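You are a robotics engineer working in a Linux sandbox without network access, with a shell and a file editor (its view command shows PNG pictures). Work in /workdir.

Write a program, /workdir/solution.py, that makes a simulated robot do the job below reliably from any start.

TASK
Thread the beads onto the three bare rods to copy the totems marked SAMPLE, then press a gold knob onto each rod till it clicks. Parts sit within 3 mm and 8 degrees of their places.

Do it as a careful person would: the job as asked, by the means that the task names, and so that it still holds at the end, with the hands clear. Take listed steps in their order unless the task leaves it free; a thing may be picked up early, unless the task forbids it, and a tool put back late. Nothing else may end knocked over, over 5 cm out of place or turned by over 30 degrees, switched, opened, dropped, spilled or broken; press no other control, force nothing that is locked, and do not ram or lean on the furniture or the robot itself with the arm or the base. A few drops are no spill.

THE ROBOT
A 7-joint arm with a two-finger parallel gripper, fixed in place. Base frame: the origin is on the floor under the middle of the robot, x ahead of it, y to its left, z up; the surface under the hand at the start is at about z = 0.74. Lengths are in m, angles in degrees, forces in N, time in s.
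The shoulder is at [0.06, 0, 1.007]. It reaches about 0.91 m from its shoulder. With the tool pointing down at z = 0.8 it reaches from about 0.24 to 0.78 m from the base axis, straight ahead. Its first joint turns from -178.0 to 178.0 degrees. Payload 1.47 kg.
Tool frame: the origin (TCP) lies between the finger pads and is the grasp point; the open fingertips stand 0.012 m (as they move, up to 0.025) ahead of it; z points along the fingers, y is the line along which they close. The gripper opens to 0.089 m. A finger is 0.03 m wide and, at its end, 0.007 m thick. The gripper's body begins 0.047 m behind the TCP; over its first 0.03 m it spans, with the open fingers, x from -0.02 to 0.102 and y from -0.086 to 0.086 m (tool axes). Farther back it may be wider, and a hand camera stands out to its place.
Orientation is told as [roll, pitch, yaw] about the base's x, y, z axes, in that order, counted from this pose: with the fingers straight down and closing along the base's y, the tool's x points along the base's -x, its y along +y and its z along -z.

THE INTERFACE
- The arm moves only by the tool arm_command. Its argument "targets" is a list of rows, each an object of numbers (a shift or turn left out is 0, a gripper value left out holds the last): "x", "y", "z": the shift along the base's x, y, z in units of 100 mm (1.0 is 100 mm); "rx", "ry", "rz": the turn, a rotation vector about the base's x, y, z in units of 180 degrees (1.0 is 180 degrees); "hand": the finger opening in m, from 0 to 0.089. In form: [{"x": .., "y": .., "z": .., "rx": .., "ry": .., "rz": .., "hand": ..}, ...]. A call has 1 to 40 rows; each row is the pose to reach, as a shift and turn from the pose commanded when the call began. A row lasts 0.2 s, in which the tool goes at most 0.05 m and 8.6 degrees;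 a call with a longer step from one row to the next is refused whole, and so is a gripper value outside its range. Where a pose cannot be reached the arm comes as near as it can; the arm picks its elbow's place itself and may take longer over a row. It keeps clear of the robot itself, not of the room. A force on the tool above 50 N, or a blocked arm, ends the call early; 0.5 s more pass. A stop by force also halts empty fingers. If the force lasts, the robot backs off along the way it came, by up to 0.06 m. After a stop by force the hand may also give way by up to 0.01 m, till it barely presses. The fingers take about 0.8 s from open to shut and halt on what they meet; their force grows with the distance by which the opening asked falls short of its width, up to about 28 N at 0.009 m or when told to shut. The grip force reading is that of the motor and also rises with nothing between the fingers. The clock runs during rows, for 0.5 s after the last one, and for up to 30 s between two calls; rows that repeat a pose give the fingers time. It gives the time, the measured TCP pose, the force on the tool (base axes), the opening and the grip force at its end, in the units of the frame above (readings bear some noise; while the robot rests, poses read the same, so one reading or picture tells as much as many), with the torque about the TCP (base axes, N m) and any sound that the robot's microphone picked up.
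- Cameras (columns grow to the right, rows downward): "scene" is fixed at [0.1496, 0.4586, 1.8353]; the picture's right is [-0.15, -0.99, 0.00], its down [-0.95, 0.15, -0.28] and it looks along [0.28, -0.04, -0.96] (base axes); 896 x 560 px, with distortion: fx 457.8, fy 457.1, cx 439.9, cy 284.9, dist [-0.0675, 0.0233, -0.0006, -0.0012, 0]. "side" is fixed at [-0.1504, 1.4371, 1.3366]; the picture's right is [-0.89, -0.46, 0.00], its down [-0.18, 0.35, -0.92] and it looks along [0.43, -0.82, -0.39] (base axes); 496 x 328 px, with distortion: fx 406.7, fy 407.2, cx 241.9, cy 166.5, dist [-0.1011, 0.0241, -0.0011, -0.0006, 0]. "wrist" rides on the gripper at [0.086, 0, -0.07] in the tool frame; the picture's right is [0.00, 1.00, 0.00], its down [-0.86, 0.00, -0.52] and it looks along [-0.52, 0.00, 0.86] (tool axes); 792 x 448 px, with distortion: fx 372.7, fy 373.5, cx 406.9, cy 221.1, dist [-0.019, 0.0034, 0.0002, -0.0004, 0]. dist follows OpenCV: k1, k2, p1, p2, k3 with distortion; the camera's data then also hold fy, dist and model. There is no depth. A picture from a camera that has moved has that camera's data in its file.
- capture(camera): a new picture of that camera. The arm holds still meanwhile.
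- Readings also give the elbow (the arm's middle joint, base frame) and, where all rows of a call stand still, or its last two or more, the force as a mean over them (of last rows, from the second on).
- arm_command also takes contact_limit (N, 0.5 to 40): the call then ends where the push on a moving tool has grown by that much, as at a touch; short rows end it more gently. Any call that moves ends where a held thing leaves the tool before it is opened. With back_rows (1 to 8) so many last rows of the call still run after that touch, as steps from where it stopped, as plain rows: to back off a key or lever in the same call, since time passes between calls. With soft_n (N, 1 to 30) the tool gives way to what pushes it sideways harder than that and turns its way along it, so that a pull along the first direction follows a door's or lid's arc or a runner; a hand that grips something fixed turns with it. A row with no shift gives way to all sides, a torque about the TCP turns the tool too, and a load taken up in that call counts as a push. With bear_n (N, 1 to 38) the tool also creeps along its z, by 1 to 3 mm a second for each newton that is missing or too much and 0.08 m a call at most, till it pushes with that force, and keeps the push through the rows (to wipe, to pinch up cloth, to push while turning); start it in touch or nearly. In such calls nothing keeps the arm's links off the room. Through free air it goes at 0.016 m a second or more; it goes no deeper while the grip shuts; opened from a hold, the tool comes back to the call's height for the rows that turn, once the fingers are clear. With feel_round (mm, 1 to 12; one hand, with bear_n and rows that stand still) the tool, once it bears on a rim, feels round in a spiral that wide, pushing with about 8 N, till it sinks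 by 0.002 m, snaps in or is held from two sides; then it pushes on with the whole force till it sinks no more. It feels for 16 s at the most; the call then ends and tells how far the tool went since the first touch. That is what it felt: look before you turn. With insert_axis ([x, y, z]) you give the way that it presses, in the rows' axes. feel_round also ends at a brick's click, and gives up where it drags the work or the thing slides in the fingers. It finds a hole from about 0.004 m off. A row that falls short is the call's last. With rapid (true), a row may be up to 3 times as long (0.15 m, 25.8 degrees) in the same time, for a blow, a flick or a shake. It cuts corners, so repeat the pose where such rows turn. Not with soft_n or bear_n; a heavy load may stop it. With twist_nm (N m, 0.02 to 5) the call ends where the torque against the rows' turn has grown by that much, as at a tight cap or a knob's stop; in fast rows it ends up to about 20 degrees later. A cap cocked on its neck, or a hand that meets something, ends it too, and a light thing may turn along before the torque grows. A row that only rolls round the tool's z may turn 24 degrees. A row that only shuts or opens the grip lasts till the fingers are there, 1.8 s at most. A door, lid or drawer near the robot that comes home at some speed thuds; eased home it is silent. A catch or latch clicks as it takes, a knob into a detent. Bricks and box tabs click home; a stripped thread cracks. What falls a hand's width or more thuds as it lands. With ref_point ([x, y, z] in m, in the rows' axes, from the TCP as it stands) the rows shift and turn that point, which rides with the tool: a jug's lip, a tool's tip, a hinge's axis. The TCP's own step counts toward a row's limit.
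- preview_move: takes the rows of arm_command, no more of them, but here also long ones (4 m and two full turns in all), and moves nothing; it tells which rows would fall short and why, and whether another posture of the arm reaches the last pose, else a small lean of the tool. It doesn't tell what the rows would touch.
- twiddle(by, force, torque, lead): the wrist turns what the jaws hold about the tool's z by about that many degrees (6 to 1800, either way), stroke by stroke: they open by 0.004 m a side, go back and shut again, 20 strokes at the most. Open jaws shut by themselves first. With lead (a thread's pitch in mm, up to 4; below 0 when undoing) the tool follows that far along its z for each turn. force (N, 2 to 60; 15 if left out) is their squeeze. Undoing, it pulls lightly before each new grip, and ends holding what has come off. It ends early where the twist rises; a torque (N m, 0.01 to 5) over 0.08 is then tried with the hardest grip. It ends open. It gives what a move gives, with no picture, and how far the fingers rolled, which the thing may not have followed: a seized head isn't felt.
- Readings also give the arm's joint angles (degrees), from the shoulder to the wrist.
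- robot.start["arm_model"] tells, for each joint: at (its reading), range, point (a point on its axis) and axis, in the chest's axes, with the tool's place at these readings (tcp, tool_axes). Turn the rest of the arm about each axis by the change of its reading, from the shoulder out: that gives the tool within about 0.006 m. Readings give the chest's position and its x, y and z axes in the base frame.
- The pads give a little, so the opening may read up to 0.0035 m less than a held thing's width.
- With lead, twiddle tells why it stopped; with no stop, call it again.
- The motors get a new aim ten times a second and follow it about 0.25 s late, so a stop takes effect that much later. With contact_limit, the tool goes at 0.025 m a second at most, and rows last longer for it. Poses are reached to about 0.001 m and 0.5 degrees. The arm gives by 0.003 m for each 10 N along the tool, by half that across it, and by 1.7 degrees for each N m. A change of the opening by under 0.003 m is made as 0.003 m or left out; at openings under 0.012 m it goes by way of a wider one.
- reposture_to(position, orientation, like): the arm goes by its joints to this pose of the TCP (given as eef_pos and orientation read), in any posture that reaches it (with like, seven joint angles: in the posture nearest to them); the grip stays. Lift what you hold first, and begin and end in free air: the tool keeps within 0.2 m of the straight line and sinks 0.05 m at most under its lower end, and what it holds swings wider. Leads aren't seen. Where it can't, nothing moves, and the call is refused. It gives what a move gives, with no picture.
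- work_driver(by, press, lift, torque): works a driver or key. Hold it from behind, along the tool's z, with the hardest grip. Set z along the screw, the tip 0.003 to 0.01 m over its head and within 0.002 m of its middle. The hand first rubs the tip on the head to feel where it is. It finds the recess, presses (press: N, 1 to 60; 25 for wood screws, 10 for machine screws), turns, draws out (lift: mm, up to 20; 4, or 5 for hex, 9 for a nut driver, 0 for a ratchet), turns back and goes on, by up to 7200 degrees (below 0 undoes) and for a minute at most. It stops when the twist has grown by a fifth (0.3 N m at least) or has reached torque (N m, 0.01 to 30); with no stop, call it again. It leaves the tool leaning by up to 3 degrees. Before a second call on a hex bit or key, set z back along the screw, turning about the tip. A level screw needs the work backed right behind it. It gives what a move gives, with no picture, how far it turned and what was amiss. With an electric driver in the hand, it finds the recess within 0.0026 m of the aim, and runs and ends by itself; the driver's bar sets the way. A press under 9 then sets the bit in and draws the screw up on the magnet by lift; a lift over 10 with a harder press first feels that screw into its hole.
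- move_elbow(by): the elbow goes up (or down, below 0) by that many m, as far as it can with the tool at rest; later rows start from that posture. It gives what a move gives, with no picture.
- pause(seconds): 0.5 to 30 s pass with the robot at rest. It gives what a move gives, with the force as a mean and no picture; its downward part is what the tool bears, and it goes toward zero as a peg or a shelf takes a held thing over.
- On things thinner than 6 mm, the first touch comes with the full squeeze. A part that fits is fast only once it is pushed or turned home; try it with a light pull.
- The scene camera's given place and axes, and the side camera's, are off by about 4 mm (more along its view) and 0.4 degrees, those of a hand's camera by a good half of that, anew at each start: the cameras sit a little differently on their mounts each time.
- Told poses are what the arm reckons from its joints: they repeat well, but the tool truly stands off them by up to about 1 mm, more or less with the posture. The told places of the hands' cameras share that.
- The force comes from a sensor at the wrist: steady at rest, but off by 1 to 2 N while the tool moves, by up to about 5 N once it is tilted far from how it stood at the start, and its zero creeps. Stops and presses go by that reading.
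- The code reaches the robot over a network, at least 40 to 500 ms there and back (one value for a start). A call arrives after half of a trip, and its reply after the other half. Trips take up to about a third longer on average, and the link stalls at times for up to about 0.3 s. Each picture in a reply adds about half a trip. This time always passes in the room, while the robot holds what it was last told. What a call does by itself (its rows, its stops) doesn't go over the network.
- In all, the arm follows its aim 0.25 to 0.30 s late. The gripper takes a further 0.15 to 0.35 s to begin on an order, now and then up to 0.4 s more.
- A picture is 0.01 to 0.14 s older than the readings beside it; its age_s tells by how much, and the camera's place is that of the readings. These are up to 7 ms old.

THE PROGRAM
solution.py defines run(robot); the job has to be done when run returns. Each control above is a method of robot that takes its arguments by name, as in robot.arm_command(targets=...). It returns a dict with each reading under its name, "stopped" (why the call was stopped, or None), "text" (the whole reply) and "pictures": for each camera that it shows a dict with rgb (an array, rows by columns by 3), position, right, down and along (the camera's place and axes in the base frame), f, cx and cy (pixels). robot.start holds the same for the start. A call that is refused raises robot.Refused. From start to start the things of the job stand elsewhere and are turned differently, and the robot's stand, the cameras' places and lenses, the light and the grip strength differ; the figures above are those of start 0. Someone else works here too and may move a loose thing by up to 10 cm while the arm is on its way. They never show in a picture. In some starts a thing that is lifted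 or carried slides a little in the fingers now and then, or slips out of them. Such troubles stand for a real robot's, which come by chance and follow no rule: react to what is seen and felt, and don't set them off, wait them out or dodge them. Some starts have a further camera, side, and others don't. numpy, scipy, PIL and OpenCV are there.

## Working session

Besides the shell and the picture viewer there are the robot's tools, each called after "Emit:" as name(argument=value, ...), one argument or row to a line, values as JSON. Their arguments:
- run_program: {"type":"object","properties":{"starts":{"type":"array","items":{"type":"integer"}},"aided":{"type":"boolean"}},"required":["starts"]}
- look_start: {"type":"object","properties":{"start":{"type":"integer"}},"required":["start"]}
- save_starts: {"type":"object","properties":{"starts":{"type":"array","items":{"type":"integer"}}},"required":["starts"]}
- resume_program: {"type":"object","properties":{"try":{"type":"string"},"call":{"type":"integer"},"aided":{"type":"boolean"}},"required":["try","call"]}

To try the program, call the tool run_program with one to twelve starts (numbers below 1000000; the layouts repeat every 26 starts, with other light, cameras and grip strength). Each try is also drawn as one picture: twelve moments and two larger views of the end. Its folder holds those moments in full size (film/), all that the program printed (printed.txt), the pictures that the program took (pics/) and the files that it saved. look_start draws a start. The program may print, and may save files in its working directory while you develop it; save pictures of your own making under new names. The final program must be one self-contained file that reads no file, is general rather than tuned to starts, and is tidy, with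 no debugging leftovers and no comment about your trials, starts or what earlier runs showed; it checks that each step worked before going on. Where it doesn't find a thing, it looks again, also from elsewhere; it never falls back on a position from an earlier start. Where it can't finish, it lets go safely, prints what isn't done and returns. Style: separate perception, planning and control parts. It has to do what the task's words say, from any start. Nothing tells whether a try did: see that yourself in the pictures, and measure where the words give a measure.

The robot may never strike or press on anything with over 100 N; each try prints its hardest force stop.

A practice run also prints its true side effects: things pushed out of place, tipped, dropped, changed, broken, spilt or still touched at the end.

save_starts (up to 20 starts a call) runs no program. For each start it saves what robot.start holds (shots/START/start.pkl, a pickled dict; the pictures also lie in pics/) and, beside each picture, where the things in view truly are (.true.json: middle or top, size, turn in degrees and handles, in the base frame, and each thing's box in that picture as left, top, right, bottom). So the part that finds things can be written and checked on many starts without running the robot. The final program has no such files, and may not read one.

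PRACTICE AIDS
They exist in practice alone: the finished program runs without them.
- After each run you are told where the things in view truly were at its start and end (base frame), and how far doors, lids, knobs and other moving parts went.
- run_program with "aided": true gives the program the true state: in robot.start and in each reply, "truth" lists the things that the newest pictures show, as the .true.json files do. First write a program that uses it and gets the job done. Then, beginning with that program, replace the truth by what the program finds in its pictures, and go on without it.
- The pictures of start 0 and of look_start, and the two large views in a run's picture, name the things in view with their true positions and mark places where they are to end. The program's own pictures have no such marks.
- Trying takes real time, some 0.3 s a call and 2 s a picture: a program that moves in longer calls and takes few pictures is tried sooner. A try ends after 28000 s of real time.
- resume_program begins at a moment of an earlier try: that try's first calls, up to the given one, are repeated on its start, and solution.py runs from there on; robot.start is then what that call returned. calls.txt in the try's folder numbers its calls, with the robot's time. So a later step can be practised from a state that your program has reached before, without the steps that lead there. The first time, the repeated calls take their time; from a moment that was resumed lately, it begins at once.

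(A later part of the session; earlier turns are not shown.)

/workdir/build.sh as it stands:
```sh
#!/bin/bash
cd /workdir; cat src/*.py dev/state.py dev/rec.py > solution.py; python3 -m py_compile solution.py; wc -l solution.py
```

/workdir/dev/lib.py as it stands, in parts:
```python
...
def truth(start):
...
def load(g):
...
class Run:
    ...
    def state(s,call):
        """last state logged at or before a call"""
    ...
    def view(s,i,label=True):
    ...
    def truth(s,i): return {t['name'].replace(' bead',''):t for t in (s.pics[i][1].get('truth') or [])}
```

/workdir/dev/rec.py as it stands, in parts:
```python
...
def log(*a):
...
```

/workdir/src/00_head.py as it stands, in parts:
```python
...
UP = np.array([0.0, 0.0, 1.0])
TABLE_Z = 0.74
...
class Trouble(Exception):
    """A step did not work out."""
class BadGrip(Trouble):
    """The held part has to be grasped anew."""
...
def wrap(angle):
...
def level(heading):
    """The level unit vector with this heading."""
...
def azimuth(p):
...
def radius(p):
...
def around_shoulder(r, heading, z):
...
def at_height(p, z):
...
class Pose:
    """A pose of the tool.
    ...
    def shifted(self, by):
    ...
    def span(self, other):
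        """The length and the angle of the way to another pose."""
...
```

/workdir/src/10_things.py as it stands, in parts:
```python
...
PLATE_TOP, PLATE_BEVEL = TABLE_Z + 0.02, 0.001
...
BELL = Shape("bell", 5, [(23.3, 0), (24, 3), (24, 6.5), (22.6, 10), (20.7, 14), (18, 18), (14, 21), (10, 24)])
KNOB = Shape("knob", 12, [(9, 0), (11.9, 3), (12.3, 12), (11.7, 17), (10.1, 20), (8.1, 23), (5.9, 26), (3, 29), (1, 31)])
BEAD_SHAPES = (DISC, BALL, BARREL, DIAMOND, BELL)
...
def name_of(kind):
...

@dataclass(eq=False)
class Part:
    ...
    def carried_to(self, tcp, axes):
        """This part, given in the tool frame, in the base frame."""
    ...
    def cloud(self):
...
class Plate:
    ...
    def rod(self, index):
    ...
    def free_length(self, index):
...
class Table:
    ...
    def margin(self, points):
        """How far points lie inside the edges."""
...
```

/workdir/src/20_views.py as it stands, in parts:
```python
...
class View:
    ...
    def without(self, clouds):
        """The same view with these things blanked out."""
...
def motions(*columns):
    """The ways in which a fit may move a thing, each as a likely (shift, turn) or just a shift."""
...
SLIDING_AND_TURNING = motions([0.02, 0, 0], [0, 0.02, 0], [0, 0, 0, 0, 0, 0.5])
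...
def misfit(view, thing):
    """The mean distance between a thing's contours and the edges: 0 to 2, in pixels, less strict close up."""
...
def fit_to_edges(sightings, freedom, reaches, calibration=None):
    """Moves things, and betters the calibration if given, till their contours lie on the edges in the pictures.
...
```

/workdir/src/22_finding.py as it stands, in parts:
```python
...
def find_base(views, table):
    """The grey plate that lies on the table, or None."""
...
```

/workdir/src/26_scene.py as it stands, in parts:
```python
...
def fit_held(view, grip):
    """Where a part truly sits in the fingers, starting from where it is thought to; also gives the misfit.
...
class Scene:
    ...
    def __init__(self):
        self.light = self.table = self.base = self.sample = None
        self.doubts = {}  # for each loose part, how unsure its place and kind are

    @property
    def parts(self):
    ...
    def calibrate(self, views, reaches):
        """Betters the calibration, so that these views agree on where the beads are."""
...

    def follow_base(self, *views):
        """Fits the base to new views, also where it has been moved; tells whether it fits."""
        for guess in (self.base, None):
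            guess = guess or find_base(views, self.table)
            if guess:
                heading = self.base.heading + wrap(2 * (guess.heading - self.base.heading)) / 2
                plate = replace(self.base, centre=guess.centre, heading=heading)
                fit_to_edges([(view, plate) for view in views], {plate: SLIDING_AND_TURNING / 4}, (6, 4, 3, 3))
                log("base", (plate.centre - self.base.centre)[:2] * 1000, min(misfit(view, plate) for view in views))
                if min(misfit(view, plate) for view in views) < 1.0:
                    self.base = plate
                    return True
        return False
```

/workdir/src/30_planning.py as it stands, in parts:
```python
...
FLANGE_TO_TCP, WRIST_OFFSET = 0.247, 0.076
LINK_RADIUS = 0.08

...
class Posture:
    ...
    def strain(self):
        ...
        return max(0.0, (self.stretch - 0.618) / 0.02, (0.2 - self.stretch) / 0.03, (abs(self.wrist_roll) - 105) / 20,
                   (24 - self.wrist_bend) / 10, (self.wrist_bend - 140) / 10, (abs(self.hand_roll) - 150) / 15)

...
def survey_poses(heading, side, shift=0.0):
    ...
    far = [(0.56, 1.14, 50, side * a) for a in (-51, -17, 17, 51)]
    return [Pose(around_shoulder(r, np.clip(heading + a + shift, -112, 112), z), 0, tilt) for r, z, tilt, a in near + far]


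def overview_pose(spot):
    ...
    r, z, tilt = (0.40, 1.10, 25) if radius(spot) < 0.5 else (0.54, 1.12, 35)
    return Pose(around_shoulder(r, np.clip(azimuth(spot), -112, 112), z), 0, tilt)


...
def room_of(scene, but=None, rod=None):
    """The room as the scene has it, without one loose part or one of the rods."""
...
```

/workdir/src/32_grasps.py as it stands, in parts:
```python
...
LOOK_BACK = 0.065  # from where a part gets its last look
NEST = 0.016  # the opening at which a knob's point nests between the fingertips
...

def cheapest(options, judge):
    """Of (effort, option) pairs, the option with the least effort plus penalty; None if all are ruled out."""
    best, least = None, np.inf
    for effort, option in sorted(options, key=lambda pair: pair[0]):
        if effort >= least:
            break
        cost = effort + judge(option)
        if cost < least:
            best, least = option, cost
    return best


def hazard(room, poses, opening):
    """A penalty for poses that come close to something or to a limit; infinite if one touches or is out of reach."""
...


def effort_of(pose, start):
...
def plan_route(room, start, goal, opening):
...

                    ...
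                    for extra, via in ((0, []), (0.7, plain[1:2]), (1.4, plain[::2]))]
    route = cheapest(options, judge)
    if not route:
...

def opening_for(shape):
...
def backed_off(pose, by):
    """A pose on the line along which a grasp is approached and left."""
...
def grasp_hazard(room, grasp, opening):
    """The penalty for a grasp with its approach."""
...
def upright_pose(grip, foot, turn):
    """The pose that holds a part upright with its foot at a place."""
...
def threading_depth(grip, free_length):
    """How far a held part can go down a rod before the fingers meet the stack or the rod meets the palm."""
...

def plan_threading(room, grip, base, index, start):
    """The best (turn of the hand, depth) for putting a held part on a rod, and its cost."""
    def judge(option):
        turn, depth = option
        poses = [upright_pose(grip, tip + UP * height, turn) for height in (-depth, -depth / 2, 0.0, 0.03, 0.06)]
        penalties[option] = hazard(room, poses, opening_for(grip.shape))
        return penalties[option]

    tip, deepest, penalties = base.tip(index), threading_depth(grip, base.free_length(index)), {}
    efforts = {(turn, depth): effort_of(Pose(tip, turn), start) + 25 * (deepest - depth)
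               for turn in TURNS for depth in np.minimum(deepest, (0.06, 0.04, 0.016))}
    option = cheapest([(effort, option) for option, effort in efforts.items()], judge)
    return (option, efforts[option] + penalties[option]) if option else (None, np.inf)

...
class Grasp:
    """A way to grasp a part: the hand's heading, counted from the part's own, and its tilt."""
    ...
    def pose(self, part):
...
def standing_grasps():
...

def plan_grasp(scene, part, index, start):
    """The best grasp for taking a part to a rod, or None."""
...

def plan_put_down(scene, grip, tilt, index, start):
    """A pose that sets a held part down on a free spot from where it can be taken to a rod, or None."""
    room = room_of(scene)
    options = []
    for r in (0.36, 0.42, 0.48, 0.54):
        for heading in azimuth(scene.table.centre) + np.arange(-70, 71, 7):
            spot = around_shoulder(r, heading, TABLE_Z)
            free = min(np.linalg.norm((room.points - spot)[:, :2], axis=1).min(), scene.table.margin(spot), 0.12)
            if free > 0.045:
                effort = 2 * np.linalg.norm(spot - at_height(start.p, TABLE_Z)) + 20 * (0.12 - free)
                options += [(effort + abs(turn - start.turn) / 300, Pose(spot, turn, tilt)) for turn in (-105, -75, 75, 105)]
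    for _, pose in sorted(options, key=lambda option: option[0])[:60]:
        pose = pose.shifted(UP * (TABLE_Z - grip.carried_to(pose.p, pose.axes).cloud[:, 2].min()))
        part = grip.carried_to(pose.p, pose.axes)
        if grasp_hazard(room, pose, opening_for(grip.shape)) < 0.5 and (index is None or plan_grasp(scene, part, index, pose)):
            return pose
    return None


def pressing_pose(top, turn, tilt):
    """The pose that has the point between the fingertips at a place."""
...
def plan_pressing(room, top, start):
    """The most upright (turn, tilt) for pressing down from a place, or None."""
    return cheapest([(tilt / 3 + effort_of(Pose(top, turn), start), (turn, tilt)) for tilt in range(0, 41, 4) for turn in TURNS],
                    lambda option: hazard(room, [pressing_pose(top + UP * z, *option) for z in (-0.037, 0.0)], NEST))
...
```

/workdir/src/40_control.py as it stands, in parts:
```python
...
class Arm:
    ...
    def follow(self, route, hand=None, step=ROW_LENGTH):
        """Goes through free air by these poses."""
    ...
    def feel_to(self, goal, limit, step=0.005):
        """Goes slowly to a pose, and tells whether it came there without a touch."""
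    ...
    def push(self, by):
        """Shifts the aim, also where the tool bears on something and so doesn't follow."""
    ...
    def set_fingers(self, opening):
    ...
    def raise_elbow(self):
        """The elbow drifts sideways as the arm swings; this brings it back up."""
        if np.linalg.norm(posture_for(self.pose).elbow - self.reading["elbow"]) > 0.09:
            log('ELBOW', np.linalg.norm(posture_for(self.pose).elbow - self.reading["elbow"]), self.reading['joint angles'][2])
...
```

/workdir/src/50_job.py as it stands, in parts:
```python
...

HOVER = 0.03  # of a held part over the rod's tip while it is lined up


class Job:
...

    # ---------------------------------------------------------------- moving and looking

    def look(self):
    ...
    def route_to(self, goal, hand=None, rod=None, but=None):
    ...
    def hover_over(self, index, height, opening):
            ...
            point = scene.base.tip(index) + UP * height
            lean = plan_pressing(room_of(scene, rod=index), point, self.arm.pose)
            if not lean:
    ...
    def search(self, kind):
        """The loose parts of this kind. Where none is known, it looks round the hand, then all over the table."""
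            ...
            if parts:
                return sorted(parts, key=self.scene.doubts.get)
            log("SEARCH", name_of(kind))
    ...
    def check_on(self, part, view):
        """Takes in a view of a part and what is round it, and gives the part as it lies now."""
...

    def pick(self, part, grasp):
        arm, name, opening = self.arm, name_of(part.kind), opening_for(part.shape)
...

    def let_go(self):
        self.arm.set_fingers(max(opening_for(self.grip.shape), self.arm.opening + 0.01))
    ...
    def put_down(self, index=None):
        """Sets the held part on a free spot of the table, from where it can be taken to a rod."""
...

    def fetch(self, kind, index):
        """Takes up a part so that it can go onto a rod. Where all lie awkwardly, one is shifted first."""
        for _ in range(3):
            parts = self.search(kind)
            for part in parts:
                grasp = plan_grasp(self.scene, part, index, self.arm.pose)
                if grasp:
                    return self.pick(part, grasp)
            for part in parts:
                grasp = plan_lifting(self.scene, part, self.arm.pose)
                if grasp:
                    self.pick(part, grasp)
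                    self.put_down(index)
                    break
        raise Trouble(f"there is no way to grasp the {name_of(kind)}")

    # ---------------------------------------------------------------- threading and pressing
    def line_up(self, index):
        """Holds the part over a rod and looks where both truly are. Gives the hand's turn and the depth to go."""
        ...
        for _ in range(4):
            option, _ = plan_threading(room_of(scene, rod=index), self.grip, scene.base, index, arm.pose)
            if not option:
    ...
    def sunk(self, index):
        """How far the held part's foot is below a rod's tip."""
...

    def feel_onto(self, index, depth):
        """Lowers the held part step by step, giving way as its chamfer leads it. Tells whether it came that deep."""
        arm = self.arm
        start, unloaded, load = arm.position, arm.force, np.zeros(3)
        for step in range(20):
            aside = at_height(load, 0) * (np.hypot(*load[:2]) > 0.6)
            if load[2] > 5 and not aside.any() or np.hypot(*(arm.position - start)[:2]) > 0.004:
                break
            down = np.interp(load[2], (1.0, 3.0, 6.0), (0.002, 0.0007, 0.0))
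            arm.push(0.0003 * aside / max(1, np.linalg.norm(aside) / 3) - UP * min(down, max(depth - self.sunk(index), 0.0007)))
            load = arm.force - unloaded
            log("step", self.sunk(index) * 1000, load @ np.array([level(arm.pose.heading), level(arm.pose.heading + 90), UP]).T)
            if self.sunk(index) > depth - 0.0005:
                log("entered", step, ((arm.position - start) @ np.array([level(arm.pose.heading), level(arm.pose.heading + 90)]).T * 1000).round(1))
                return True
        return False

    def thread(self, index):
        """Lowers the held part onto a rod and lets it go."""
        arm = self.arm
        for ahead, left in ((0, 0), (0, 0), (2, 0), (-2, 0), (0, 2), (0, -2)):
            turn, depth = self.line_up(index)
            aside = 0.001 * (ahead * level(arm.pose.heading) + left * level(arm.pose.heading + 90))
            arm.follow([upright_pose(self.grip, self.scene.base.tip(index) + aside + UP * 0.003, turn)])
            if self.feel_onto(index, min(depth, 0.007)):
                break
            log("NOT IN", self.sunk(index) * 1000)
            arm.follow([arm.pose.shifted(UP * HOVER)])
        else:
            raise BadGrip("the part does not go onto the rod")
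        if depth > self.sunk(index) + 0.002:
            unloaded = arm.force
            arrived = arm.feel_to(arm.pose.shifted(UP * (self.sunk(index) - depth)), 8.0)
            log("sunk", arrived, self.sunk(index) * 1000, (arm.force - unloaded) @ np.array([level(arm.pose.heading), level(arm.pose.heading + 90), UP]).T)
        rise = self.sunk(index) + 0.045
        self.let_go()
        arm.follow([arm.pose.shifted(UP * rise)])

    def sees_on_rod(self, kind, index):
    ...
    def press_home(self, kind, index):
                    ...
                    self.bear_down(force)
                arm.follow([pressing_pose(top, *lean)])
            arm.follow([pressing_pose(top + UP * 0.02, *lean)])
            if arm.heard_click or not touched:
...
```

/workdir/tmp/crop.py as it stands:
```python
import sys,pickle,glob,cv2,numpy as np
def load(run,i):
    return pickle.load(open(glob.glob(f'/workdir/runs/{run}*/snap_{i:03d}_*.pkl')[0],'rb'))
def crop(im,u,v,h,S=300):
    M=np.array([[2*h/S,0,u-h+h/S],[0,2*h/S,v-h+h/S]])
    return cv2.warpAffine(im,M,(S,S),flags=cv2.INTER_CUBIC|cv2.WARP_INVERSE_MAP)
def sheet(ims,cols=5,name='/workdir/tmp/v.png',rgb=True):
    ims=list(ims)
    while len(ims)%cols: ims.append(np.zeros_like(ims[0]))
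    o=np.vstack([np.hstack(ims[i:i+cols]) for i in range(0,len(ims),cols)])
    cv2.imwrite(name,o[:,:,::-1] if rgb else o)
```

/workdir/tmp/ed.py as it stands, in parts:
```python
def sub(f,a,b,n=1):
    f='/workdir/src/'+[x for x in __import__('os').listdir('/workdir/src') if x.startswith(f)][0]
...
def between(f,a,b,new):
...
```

View /workdir/tmp/v.png

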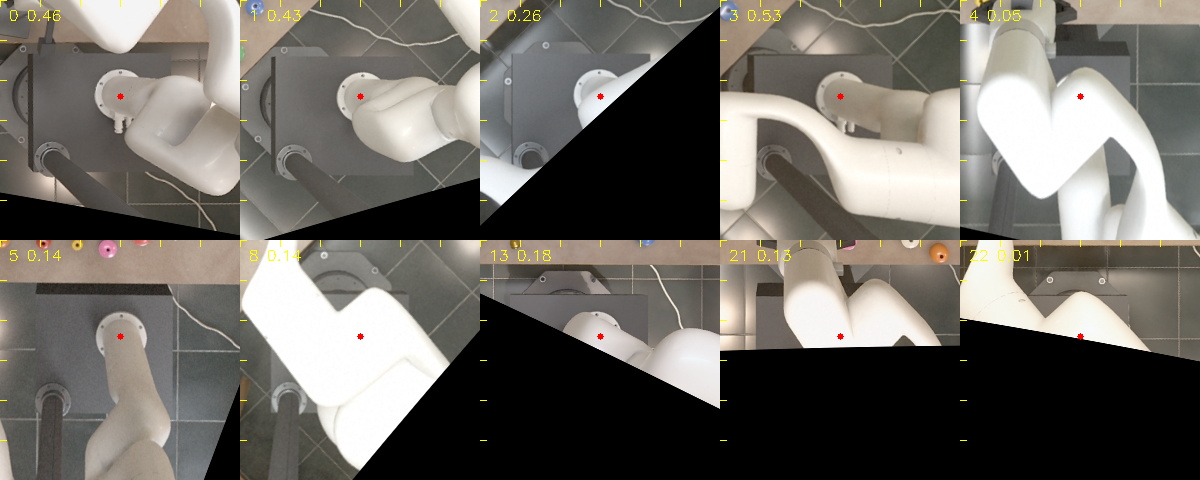

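```bash
cd /workdir && python3 - <<'E'
import sys; sys.path.insert(0,'tmp')
from ed import *
sub('30','LINK_RADIUS = 0.08','LINK_RADIUS = 0.1\nMOST_SWING = 102  # farther to the left, the arm comes near the robot\'s mast')
sub('30','''(abs(self.hand_roll) - 150) / 15)''','''(abs(self.hand_roll) - 150) / 15,
                   (azimuth(self.wrist) - MOST_SWING + 4) / 14)''')
sub('30','np.clip(heading + a + shift, -112, 112)','min(heading + a + shift, MOST_SWING)')
sub('30','np.clip(azimuth(spot), -112, 112)','min(azimuth(spot), MOST_SWING)')
sub('40','''self.reading["elbow"]) > 0.09:''','''self.reading["elbow"]) > 0.05:''')
sub('10','''[(9, 0), (11.9, 3), (12.3, 12), (11.7, 17), (10.1, 20), (8.1, 23), (5.9, 26), (3, 29), (1, 31)]''','''[(9.1, 0), (12.1, 3), (12.45, 12), (11.9, 17), (10.3, 20), (8.3, 23), (6.2, 26), (3.3, 29), (1, 31.4)]''')
between('26','    def follow_base',None,'''    def follow_base(self, *views):
        """Fits the base to new views, also where it has been moved; tells whether it fits.

        A level view tells little of the distance, so there it is first shifted just across the line of sight.
        """
        right, _, along = views[0].axes
        trials = [(self.base, motions(0.002 * right, 0.002 * UP), 0.85)] if along[2] > -0.5 else []
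        for guess, freedom, most in trials + [(self.base, SLIDING_AND_TURNING / 4, 1.0), (None, SLIDING_AND_TURNING / 4, 1.0)]:
            guess = guess or find_base(views, self.table)
            if guess:
                heading = self.base.heading + wrap(2 * (guess.heading - self.base.heading)) / 2
                plate = replace(self.base, centre=at_height(guess.centre, PLATE_TOP), heading=heading)
                fit_to_edges([(view, plate) for view in views], {plate: freedom}, (6, 4, 3, 3))
                log("base", (plate.centre - self.base.centre)[:2] * 1000, min(misfit(view, plate) for view in views))
                if min(misfit(view, plate) for view in views) < most:
                    self.base = plate
                    return True
        return False
''')
sub('50','''                arm.follow([pressing_pose(top, *lean)])
''','''                arm.follow([pressing_pose(top, *lean)], hand=2 * NEST)
''')
E
python3 - <<'E'
import sys; sys.path.insert(0,'/workdir/dev')
from lib import *
G=load(globals())
for st in range(26):
    T=truth(st); az=[azimuth(np.array(t['centre'])) for t in T.values()]; r=[radius(np.array(t['centre'])) for t in T.values()]
    print(st,f'{min(az):.0f}..{max(az):.0f} r{min(r):.2f}-{max(r):.2f}',end=' | ')
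E
cat > tmp/b.py <<'E'
import sys; sys.path.insert(0,'dev'); sys.path.insert(0,'tmp')
from lib import *
G=load(globals())
G['log']=lambda *a: print(a[0],*[np.round(x,2) for x in a[1:]],end='; ') if a[0]=='base' else print(*a[1:3],round(a[3],1),end='; ')
for run in sorted(glob.glob('runs/01[89]*')):
    run=run.split('/')[-1]; R=Run(G,run)
    for k,x in enumerate(R.st):
        if x[2]=='held' and x[3]['grip'][1]=='knob':
            R.scene,R.cal,R.grip=G['load_scene'](x[3]); v=R.view(x[1]); print(run[-3:],x[0],end=' '); g,e=fit_held(v,R.grip); R.scene.follow_base(v.without([g.carried_to(v.tcp,v.tool_axes).cloud])); print(round((R.scene.base.centre[2]-PLATE_TOP)*1000,1))
E
echo; python3 tmp/b.py
```

```text
0 -12..70 r0.21-0.79 | 1 25..94 r0.35-0.81 | 2 21..90 r0.43-0.83 | 3 34..106 r0.36-0.77 | 4 -30..47 r0.26-0.69 | 5 -8..72 r0.23-0.81 | 6 11..92 r0.36-0.73 | 7 -29..39 r0.33-0.74 | 8 5..83 r0.32-0.71 | 9 10..84 r0.31-0.82 | 10 16..98 r0.35-0.75 | 11 -29..47 r0.34-0.74 | 12 17..87 r0.30-0.72 | 13 -34..53 r0.28-0.73 | 14 -42..47 r0.25-0.72 | 15 -42..51 r0.28-0.70 | 16 -11..69 r0.20-0.80 | 17 15..100 r0.38-0.73 | 18 -17..60 r0.20-0.71 | 19 -32..57 r0.37-0.78 | 20 -3..87 r0.34-0.74 | 21 -49..60 r0.25-0.76 | 22 -50..41 r0.32-0.80 | 23 -11..82 r0.34-0.79 | 24 -23..54 r0.26-0.72 | 25 11..91 r0.32-0.70 | 
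100 420 0.10 0.32 -0.6; base [-0.12  0.17] 0.49; 0.6
100 456 0.18 0.42 -0.5; base [0.31 0.03] 0.54; 0.1
100 505 0.23 0.41 -2.0; base [ 0.2  -0.04] 0.73; 0.4
t56 403 0.38 0.60 0.8; base [ 0.01 -0.15] 0.61; 0.5
t56 437 0.17 0.40 -0.2; base [-0.01 -0.12] 0.65; 0.0
t56 485 0.35 0.54 -0.6; base [ 0.15 -0.21] 0.59; 0.5
t86 447 0.48 0.38 2.0; base [ 0.23 -0.05] 0.63; 0.2
t86 523 0.56 0.44 -0.4; base [0.41 0.23] 0.56; 0.2
t86 526 0.26 0.52 6.4; base [-0.05 -0.03] 0.64; 0.2
105 413 0.26 0.43 -1.2; base [0.05 0.09] 0.79; 0.8
105 465 0.29 0.39 -1.4; base [0.12 0.77] 0.46; 0.5
105 489 0.88 0.43 1.7; base [-0.02 -0.15] 0.5; -0.1
105 492 0.27 0.45 1.0; base [-0.36  0.92] 0.62; 0.6
105 504 0.32 0.45 1.1; base [-0.07  0.16] 0.37; 0.5
105 554 0.21 0.45 0.3; base [-0.02 -0.46] 0.71; -0.1
106 344 0.21 0.46 0.2; base [0.12 0.46] 0.37; 0.9
106 368 0.85 0.40 0.8; base [-0.03 -0.12] 0.35; -0.1
106 371 0.19 0.38 0.6; base [0.07 0.26] 0.42; 0.7
106 425 0.14 0.38 -0.1; base [0.15 0.35] 0.73; 1.3
106 436 0.21 0.42 -0.5; base [0.03 0.08] 0.91; base [ 0.21 -0.12] 0.9; 0.0
106 460 0.92 0.46 0.1; base [0.05 0.12] 0.9; base [-0.23  0.14] 0.92; 0.0
106 463 0.18 0.36 0.8; base [-0.02 -0.04] 0.96; base [ 1.49 -1.12] 1.03; 0.0
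106 484 0.17 0.39 0.6; base [-0.23 -0.53] 0.83; 0.7
106 492 0.17 0.39 0.6; base [0.09 0.2 ] 0.83; 0.7
109 490 0.35 0.55 -1.1; base [-0.08 -0.27] 1.4; base [ 0.47 -0.71] 1.39; 0.0
109 508 0.32 0.51 -1.2; base [-0.36 -1.22] 0.61; 0.4
110 410 0.27 0.42 -1.0; base [-0.01 -0.01] 0.72; 0.7
110 442 0.30 0.54 -0.5; base [-0.07 -0.34] 0.54; 0.6
110 475 0.22 0.46 0.0; base [-0.13 -0.34] 0.73; 0.2
t81 418 0.25 0.45 -0.4; base [-0.73 -0.6 ] 0.56; 0.4
t81 475 0.24 0.47 0.3; base [0.29 0.43] 0.62; 0.5
t81 524 0.32 0.52 0.4; base [0.22 0.21] 0.46; 0.5
t86 409 0.19 0.37 -1.4; base [0.15 0.34] 0.46; -0.2
t86 440 0.35 0.35 1.4; base [-0.21  0.04] 0.48; -0.1
t86 488 0.29 0.39 1.9; base [-0.26 -0.07] 0.73; 0.0
```

```bash
cd /workdir && python3 - <<'E'
import glob,re,collections
num=lambda s:[float(x) for x in re.findall(r'-?\d+\.?\d*(?:e-?\d+)?',s)]
C=collections.Counter()
for d in sorted(glob.glob('runs/01[789]*')):
    seq=[]
    for l in open(d+'/dev.txt'):
        b=l.split(' ',3)[3]
        if b.startswith('step'): seq.append(num(b))
        elif b.startswith(('entered','NOT IN')):
            st=mx=0
            for a,n in zip([[-3]]+seq,seq):
                st=st+1 if n[3]>3 and n[0]<a[0]+0.3 else 0; mx=max(mx,st)
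            C[b[:6],mx]+=1; seq=[]
print(sorted(C.items()))
E
python3 - <<'E'
import sys; sys.path.insert(0,'/workdir/tmp')
from ed import *
sub('26','0.002 * UP), 0.85)]','0.002 * UP), 1.1)]')
between('50','    def feel_onto','        if depth > self.sunk(index) + 0.002:','''    def feel_onto(self, index, depth):
        """Lowers the held part step by step, giving way as its chamfer leads it. Tells whether it came that deep."""
        arm = self.arm
        start, unloaded, load, stalls = arm.position, arm.force, np.zeros(3), 0
        for _ in range(20):
            before = self.sunk(index)
            aside = at_height(load, 0) * (np.hypot(*load[:2]) > 0.6)
            down = min(np.interp(load[2], (1.0, 3.0, 6.0), (0.002, 0.0007, 0.0)), max(depth - before, 0.0007))
            arm.push(0.0003 * aside / max(1, np.linalg.norm(aside) / 3) - UP * down)
            load = arm.force - unloaded
            log("step", self.sunk(index) * 1000, load @ np.array([level(arm.pose.heading), level(arm.pose.heading + 90), UP]).T)
            if self.sunk(index) > depth - 0.0005:
                log("entered", _, ((arm.position - start) @ np.array([level(arm.pose.heading), level(arm.pose.heading + 90)]).T * 1000).round(1))
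                return True
            stalls = stalls + 1 if load[2] > 3 and self.sunk(index) < before + 0.0003 else 0
            if stalls > 2 or np.hypot(*(arm.position - start)[:2]) > 0.004:
                break
        return False

    def find_rod(self, index):
        """Gets the held part onto a rod's tip, probing beside the place seen where that fails. Gives the depth to go."""
        arm = self.arm
        for side, spread in ((0, 0.0025), (90, 0.0025), (0, 0.005)):
            turn, depth = self.line_up(index)
            for aside in np.outer((0, spread, -spread), level(arm.pose.heading + side)):
                arm.follow([upright_pose(self.grip, self.scene.base.tip(index) + aside + UP * 0.003, turn)])
                if self.feel_onto(index, min(depth, 0.007)):
                    return depth
                log("NOT IN", self.sunk(index) * 1000)
                arm.follow([arm.pose.shifted(UP * (self.sunk(index) + 0.008))])
            arm.follow([arm.pose.shifted(UP * HOVER)])
        raise BadGrip("the part does not go onto the rod")

    def thread(self, index):
        """Lowers the held part down a rod and lets it go."""
        arm = self.arm
        depth = self.find_rod(index)
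''')
sub('50','''            unloaded = arm.force
            arrived = arm.feel_to(arm.pose.shifted(UP * (self.sunk(index) - depth)), 8.0)
            log("sunk", arrived, self.sunk(index) * 1000, (arm.force - unloaded) @ np.array([level(arm.pose.heading), level(arm.pose.heading + 90), UP]).T)
''','''            arm.feel_to(arm.pose.shifted(UP * (self.sunk(index) - depth)), 8.0)
            log("sunk", not arm.reading["stopped"], self.sunk(index) * 1000, [0, 0, 0])
''')
# cheapest gives the cost too
between('32','def cheapest','def hazard','''def cheapest(options, judge):
    """Of (effort, option) pairs, the least sum of effort and penalty, and its option; None if all are ruled out."""
    best, least = None, np.inf
    for effort, option in sorted(options, key=lambda pair: pair[0]):
        if effort >= least:
            break
        cost = effort + judge(option)
        if cost < least:
            best, least = option, cost
    return least, best


''')
sub('32','    route = cheapest(options, judge)','    _, route = cheapest(options, judge)')
between('32','def plan_threading','@dataclass','''def plan_threading(room, grip, base, index, start):
    """The cost of the best way to put a held part on a rod, and its (turn of the hand, depth)."""
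    def judge(option):
        turn, depth = option
        poses = [upright_pose(grip, tip + UP * height, turn) for height in (-depth, -depth / 2, 0.0, 0.03, 0.06)]
        return hazard(room, poses, opening_for(grip.shape))

    tip, deepest = base.tip(index), threading_depth(grip, base.free_length(index))
    return cheapest([(effort_of(Pose(tip, turn), start) + 25 * (deepest - depth), (turn, depth))
                     for turn in TURNS for depth in np.unique(np.minimum(deepest, (0.06, 0.04, 0.016)))], judge)


''')
sub('50','option, _ = plan_threading(','_, option = plan_threading(')
between('32','def plan_grasp','def plan_put_down','''def grasp_effort(scene, pose, start):
    """The effort of going to a grasp; each like one that has failed adds to it."""
    return effort_of(pose, start) + 3 * sum(length < 0.02 and angle < 14 for length, angle in map(pose.span, scene.failed_grasps))


def plan_grasp(scene, part, index, start):
    """The cost of the best grasp for taking a part to a rod, and that grasp."""
    table_room, rod_room = room_of(scene, but=part), room_of(scene, but=part, rod=index)
    onward = {}

    def judge(grasp):
        grip = grasp.grip(part)
        lean = round(np.degrees(np.arctan2(grip.axis[0], -grip.axis[2])))
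        if lean not in onward:
            onward[lean] = plan_threading(rod_room, grip, scene.base, index, Pose(grip.centre))[0] if abs(lean) < 75 else np.inf
        return onward[lean] + (onward[lean] < np.inf and grasp_hazard(table_room, grasp.pose(part), opening_for(part.shape)))

    options = standing_grasps() if part.upright else [
        (abs(tilt - 48) / 15, Grasp(aslant, tilt)) for tilt in (54, 48, 42, 36, 30, 20, 10) for aslant in (0, 180)]
    return cheapest([(effort + grasp_effort(scene, grasp.pose(part), start), grasp) for effort, grasp in options], judge)


def plan_lifting(scene, part, start):
    """The cost of the best grasp for just shifting a part, and that grasp."""
    room = room_of(scene, but=part)
    options = standing_grasps() if part.upright else [
        (abs(tilt) / 20 + abs(aslant) / 8, Grasp(end + aslant, tilt))
        for tilt in (0, 10, -10, 20, -18, 28, 35, 42) for end in (0, 180) for aslant in (0, 15, -15, 30, -30, 45, -45)]
    return cheapest([(effort + grasp_effort(scene, grasp.pose(part), start), grasp) for effort, grasp in options],
                    lambda grasp: grasp_hazard(room, grasp.pose(part), opening_for(part.shape)))


''')
sub('32','''    """The most upright (turn, tilt) for pressing down from a place, or None."""
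    return cheapest(''','''    """The cost of the most upright way to press down from a place, and its (turn, tilt)."""
    return cheapest(''')
sub('50','lean = plan_pressing(','_, lean = plan_pressing(')
sub('26','''        self.doubts = {}  # for each loose part, how unsure its place and kind are
''','''        self.doubts = {}  # for each loose part, how unsure its place and kind are
        self.failed_grasps = []
''')
E
cat > tmp/b.py <<'E'
import sys; sys.path.insert(0,'dev'); sys.path.insert(0,'tmp')
from lib import *
G=load(globals())
for run in sys.argv[1:]:
    R=Run(G,run); print(run); costs=[]
    lines=[l for l in open(f'runs/{run}/dev.txt')]
    picks=[(int(l.split()[0][1:]),l.split()[4:6],i) for i,l in enumerate(lines) if ' pick ' in l]
    for c,name,i in picks:
        lu=[l for l in lines[i:] if 'line up' in l]
        if not lu: continue
        idx=int(lu[0].split()[5]); s=R.state(c); r=R.L[c][2] if 'eef_pos' in R.L[c][2] else R.L[c-1][2]; start=Pose(np.array(r['eef_pos']))
        parts=[p for p in s.parts if name_of(p.kind).split()==name]
        if name[1]=='knob':
            t=time.time(); print(' ',c,'rod',idx,[(f'{a:.1f}',g and g.tilt,f'lift {plan_lifting(s,p,start)[0]:.1f}') for p in parts for a,g in [plan_grasp(s,p,idx,start)]],f'{time.time()-t:.0f}s')
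        else: costs.append(f'{plan_grasp(s,parts[0],idx,start)[0]:.1f}')
    print(' ',*costs)
E
python3 tmp/b.py 019_start105 019_start106 019_start81 > tmp/o1.txt & python3 tmp/b.py 019_start110 019_start86 018_start100 > tmp/o2.txt; wait; cat tmp/o1.txt tmp/o2.txt
```

```text
[(('NOT IN', 3), 2), (('NOT IN', 5), 2), (('NOT IN', 6), 1), (('NOT IN', 8), 1), (('entere', 0), 154), (('entere', 1), 7), (('entere', 2), 4), (('entere', 3), 1)]
019_start105
  396 rod 0 [('0.9', 48, 'lift 1.3'), ('1.5', 48, 'lift 2.3'), ('inf', None, 'lift 1.0')] 2s
  399 rod 0 [('0.9', 48, 'lift 1.3'), ('inf', None, 'lift 0.9'), ('2.1', 42, 'lift 2.1')] 2s
  402 rod 0 [('0.9', 48, 'lift 1.3'), ('inf', None, 'lift 1.0'), ('3.0', 36, 'lift 2.3')] 1s
  437 rod 1 [('0.9', 48, 'lift 1.3'), ('inf', None, 'lift 0.9')] 1s
  440 rod 1 [('inf', None, 'lift 0.9'), ('inf', None, 'lift 1.1')] 1s
  454 rod 1 [('inf', None, 'lift 1.2'), ('3.2', 30, 'lift 0.6')] 1s
  526 rod 2 [('inf', None, 'lift 1.2')] 0s
  540 rod 2 [('3.0', 36, 'lift 0.6')] 0s
  0.0 0.1 0.5 0.0 0.0 0.0 0.0 0.0 0.9 3.6 0.1 0.0 1.1 0.7 0.5 0.4 0.3
019_start106
  333 rod 1 [('1.9', 48, 'lift 0.5'), ('inf', None, 'lift 1.7'), ('inf', None, 'lift 1.0')] 1s
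  398 rod 2 [('inf', None, 'lift 1.8'), ('inf', None, 'lift 2.1')] 1s
  412 rod 2 [('inf', None, 'lift 2.1'), ('4.0', 30, 'lift 0.6')] 1s
  1.8 1.8 1.8 1.8 1.8 1.8 1.8 1.8 0.3 0.0 0.0 0.9 4.1 0.1 0.0 0.5 0.5 1.8 0.5 0.4
019_start81
  391 rod 0 [('inf', None, 'lift 6.8'), ('inf', None, 'lift 1.2'), ('inf', None, 'lift 0.1')] 2s
  406 rod 0 [('inf', None, 'lift 6.8'), ('inf', None, 'lift 1.2'), ('1.9', 42, 'lift 0.6')] 3s
  440 rod 1 [('inf', None, 'lift 6.8'), ('inf', None, 'lift 1.2')] 2s
  454 rod 1 [('inf', None, 'lift 6.5'), ('1.8', 48, 'lift 0.6')] 2s
  464 rod 1 [('1.8', 48, 'lift 0.6')] 0s
  499 rod 2 [('inf', None, 'lift 0.0')] 0s
  513 rod 2 [('2.5', 30, 'lift 0.6')] 1s
  0.6 0.5 0.7 0.5 0.6 0.0 0.0 0.3 1.0 0.7 1.9 0.0 0.4 0.4 0.4 0.3 0.1
019_start110
  397 rod 0 [('0.9', 48, 'lift 0.3'), ('1.5', 42, 'lift 0.3'), ('2.2', 36, 'lift 0.7')] 1s
  431 rod 1 [('0.8', 48, 'lift 0.3'), ('2.2', 36, 'lift 0.7')] 1s
  464 rod 2 [('2.2', 36, 'lift 0.7')] 0s
  0.1 0.0 0.8 0.5 0.0 0.0 0.0 0.0 0.0 0.8 0.0 0.0 0.5 0.8 0.5 0.6 1.2
019_start86
  397 rod 2 [('3.2', 48, 'lift 0.5'), ('2.3', 48, 'lift 0.3'), ('inf', None, 'lift 0.2')] 2s
  429 rod 1 [('inf', None, 'lift 0.2'), ('1.6', 48, 'lift 0.3')] 1s
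  463 rod 0 [('inf', None, 'lift 0.2')] 0s
  477 rod 0 [('1.4', 48, 'lift 0.6')] 0s
  2.6 2.4 2.4 2.6 2.1 1.2 1.4 0.8 1.2 1.4 0.8 1.3 0.8 0.3 0.5 0.3 0.0
018_start100
  409 rod 0 [('inf', None, 'lift 3.7'), ('3.7', 54, 'lift 0.5'), ('3.7', 48, 'lift 0.4')] 3s
  445 rod 1 [('inf', None, 'lift 3.7'), ('1.3', 48, 'lift 0.4')] 2s
  479 rod 2 [('inf', None, 'lift 3.7')] 1s
  493 rod 2 [('1.3', 48, 'lift 0.5')] 0s
  2.2 1.8 2.3 2.3 1.8 0.5 0.5 0.5 1.2 0.5 0.9 0.5 0.8 0.8 0.8 0.6 0.2
```

```bash
cd /workdir && python3 - <<'E'
import sys; sys.path.insert(0,'/workdir/tmp')
from ed import *
between('32','def plan_put_down','def pressing_pose','''def plan_put_down(scene, grip, tilt, index, start):
    """A pose that sets a held part down on a free spot, if possible one from where it can be taken to a rod; or None."""
    def judge(pose):
        penalty = grasp_hazard(room, pose, opening_for(grip.shape))
        if penalty == np.inf or index is None:
            return 2 * penalty
        return 2 * penalty + min(plan_grasp(scene, grip.carried_to(pose.p, pose.axes), index, pose)[0], 20)

    room, options = room_of(scene), []
    for r in (0.36, 0.42, 0.48, 0.54):
        for heading in azimuth(scene.table.centre) + np.arange(-70, 71, 10):
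            spot = around_shoulder(r, heading, TABLE_Z)
            free = min(np.linalg.norm((room.points - spot)[:, :2], axis=1).min(), scene.table.margin(spot), 0.12)
            for pose in (Pose(spot, turn, tilt) for turn in (-105, -75, 75, 105) if free > 0.045):
                pose = pose.shifted(UP * (TABLE_Z - grip.carried_to(pose.p, pose.axes).cloud[:, 2].min()))
                options.append((2 * np.linalg.norm(pose.p - start.p) + 20 * (0.12 - free) + abs(pose.turn - start.turn) / 300, pose))
    return cheapest(sorted(options, key=lambda option: option[0])[:48], judge)[1]


''')
between('50','    def fetch','    # -------------------------','''    def fetch(self, kind, index):
        """Takes up a part so that it can go onto a rod. Where all lie awkwardly, one is shifted first."""
        scene = self.scene
        for _ in range(3):
            parts = self.search(kind)
            choice = choose(scene, parts, partial(plan_grasp, scene, index=index, start=self.arm.pose))
            if choice:
                return self.pick(*choice)
            choice = choose(scene, parts, partial(plan_lifting, scene, start=self.arm.pose))
            if not choice:
                break
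            self.pick(*choice)
            self.put_down(index)
        raise Trouble(f"there is no way to grasp the {name_of(kind)}")

''')
sub('32','def plan_put_down','''def choose(scene, parts, plan):
    """Of like parts, the one that is easiest to take by a plan, with its grasp; or None."""
    plans = {part: plan(part) for part in parts}
    part = min(parts, key=lambda part: plans[part][0] + scene.doubts[part])
    return plans[part][1] and (part, plans[part][1])


def plan_put_down''')
sub('50','return sorted(parts, key=self.scene.doubts.get)','return parts')
between('50','    def pick(self','    def let_go','''    def approach(self, part, grasp):
        """Brings the open fingers round a part, with two looks on the way. Gives the part as it lies."""
        arm, name, opening = self.arm, name_of(part.kind), opening_for(part.shape)
        planned, views = grasp.pose(part), []
        arm.follow(self.route_to(backed_off(planned, LOOK_BACK), opening)[:-1], opening)
        arm.raise_elbow()
        for by in (LOOK_BACK, 0.036):
            views.append(self.look())
            part = self.check_on(part, views[-1])
            self.scene.calibrate(views, (3, 2))
            pose = grasp.pose(part)
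            if planned.span(pose)[1] > 25 or grasp_hazard(room_of(self.scene, but=part), pose, opening) == np.inf:
                raise Trouble(f"the {name} can't be grasped as planned")
            arm.follow([backed_off(pose, by)])
        if not arm.feel_to(pose, 8.0) and np.linalg.norm(arm.position - pose.p) > 0.003:
            raise Trouble(f"the hand met something on its way to the {name}")
        return part

    def pick(self, part, grasp):
        """Grasps a part, checks its width between the fingers and lifts it."""
        arm, scene = self.arm, self.scene
        log("pick", name_of(part.kind), part.centre, "turn", grasp.pose(part).turn, "tilt", grasp.tilt)
        scene.failed_grasps.append(grasp.pose(part))  # till it has worked
        part = self.approach(part, grasp)
        arm.set_fingers(0.0)
        log("gripped", part.centre, arm.opening, arm.force)
        self.grip = replace(grasp.grip(part), centre=(part.centre - arm.position) @ arm.axes * [1, 0, 1])
        self.tilt_at_pick = grasp.tilt
        del scene.doubts[part]
        square = part.upright or grasp.aslant % 180 == 0
        if square and abs(arm.opening + PAD_GIVE - 2 * part.shape.radius) > 0.0022:
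            self.let_go()
            raise Trouble(f"the fingers missed the {name_of(part.kind)}")
        scene.failed_grasps.pop()
        arm.follow([backed_off(grasp.pose(part), LOOK_BACK)])

''')
sub('50','''HOVER = 0.03  # of a held part over the rod's tip while it is lined up
''','''HOVER = 0.03  # of a held part over the rod's tip while it is lined up
PAD_GIVE = 0.0004  # by which the opening reads less than a held part's width
''')
sub('50','if stalls > 2 or','if stalls > 3 or')
E
./build.sh; cat > tmp/b.py <<'E'
import sys; sys.path.insert(0,'dev'); sys.path.insert(0,'tmp')
from lib import *
G=load(globals())
for run in sys.argv[1:]:
    R=Run(G,run)
    lines=[l for l in open(f'runs/{run}/dev.txt')]
    for i,l in enumerate(lines):
        if 'put down' not in l: continue
        c=int(l.split()[0][1:]); idx=int([l for l in lines[i:] if 'line up' in l][0].split()[5]); s=R.state(c); st=[x for x in R.st if x[0]<=c][-1][3]
        t=time.time(); pose=plan_put_down(s,R.grip,st['tilt'],idx,Pose(np.array(R.L[c][2]['eef_pos']),st['turn'])); t=time.time()-t
        print(run,c,pose.p,pose.turn,plan_grasp(s,R.grip.carried_to(pose.p,pose.axes),idx,pose),f'{t:.0f}s')
E
python3 tmp/b.py 019_start105 019_start106 > tmp/o1.txt & python3 tmp/b.py 019_start81 019_start86 > tmp/o2.txt; wait; cat tmp/o1.txt tmp/o2.txt
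```

```text
1965 solution.py
019_start105 448 [0.5138 0.2927 0.769 ] -105.0 (np.float64(1.5562705259864638), Grasp(aslant=0, tilt=48)) 24s
019_start105 534 [0.3241 0.2447 0.7704] 105.0 (np.float64(1.5883482461765381), Grasp(aslant=0, tilt=48)) 23s
019_start106 406 [0.2199 0.3884 0.7707] -105.0 (np.float64(1.6249453089786892), Grasp(aslant=0, tilt=48)) 20s
019_start81 399 [0.0276 0.539  0.7662] 75.0 (np.float64(1.2614370740490974), Grasp(aslant=0, tilt=48)) 23s
019_start81 448 [0.1217 0.5365 0.7709] -105.0 (np.float64(2.1402965236254734), Grasp(aslant=0, tilt=42)) 30s
019_start81 507 [0.0276 0.539  0.7668] 75.0 (np.float64(0.8865368878091416), Grasp(aslant=0, tilt=48)) 22s
019_start86 471 [0.476  0.2395 0.7666] -75.0 (np.float64(1.137892910324883), Grasp(aslant=0, tilt=48)) 18s
```

```bash
cd /workdir; ls; ls runs | tail -8; wc -l src/*.py; cat build.sh; ./build.sh; python3 -m py_compile solution.py && echo ok
```

```text
__pycache__
build.sh
dev
old
pics
runs
shots
solution.py
src
start0
states
tmp
018_start81
018_start86
019_start105
019_start106
019_start109
019_start110
019_start81
019_start86
  151 src/00_head.py
  198 src/10_things.py
  236 src/20_views.py
  174 src/22_finding.py
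  104 src/24_sample.py
  154 src/26_scene.py
  146 src/30_planning.py
  218 src/32_grasps.py
  134 src/40_control.py
  404 src/50_job.py
 1919 total
#!/bin/bash
cd /workdir; cat src/*.py dev/state.py dev/rec.py > solution.py; python3 -m py_compile solution.py; wc -l solution.py
1965 solution.py
ok
```

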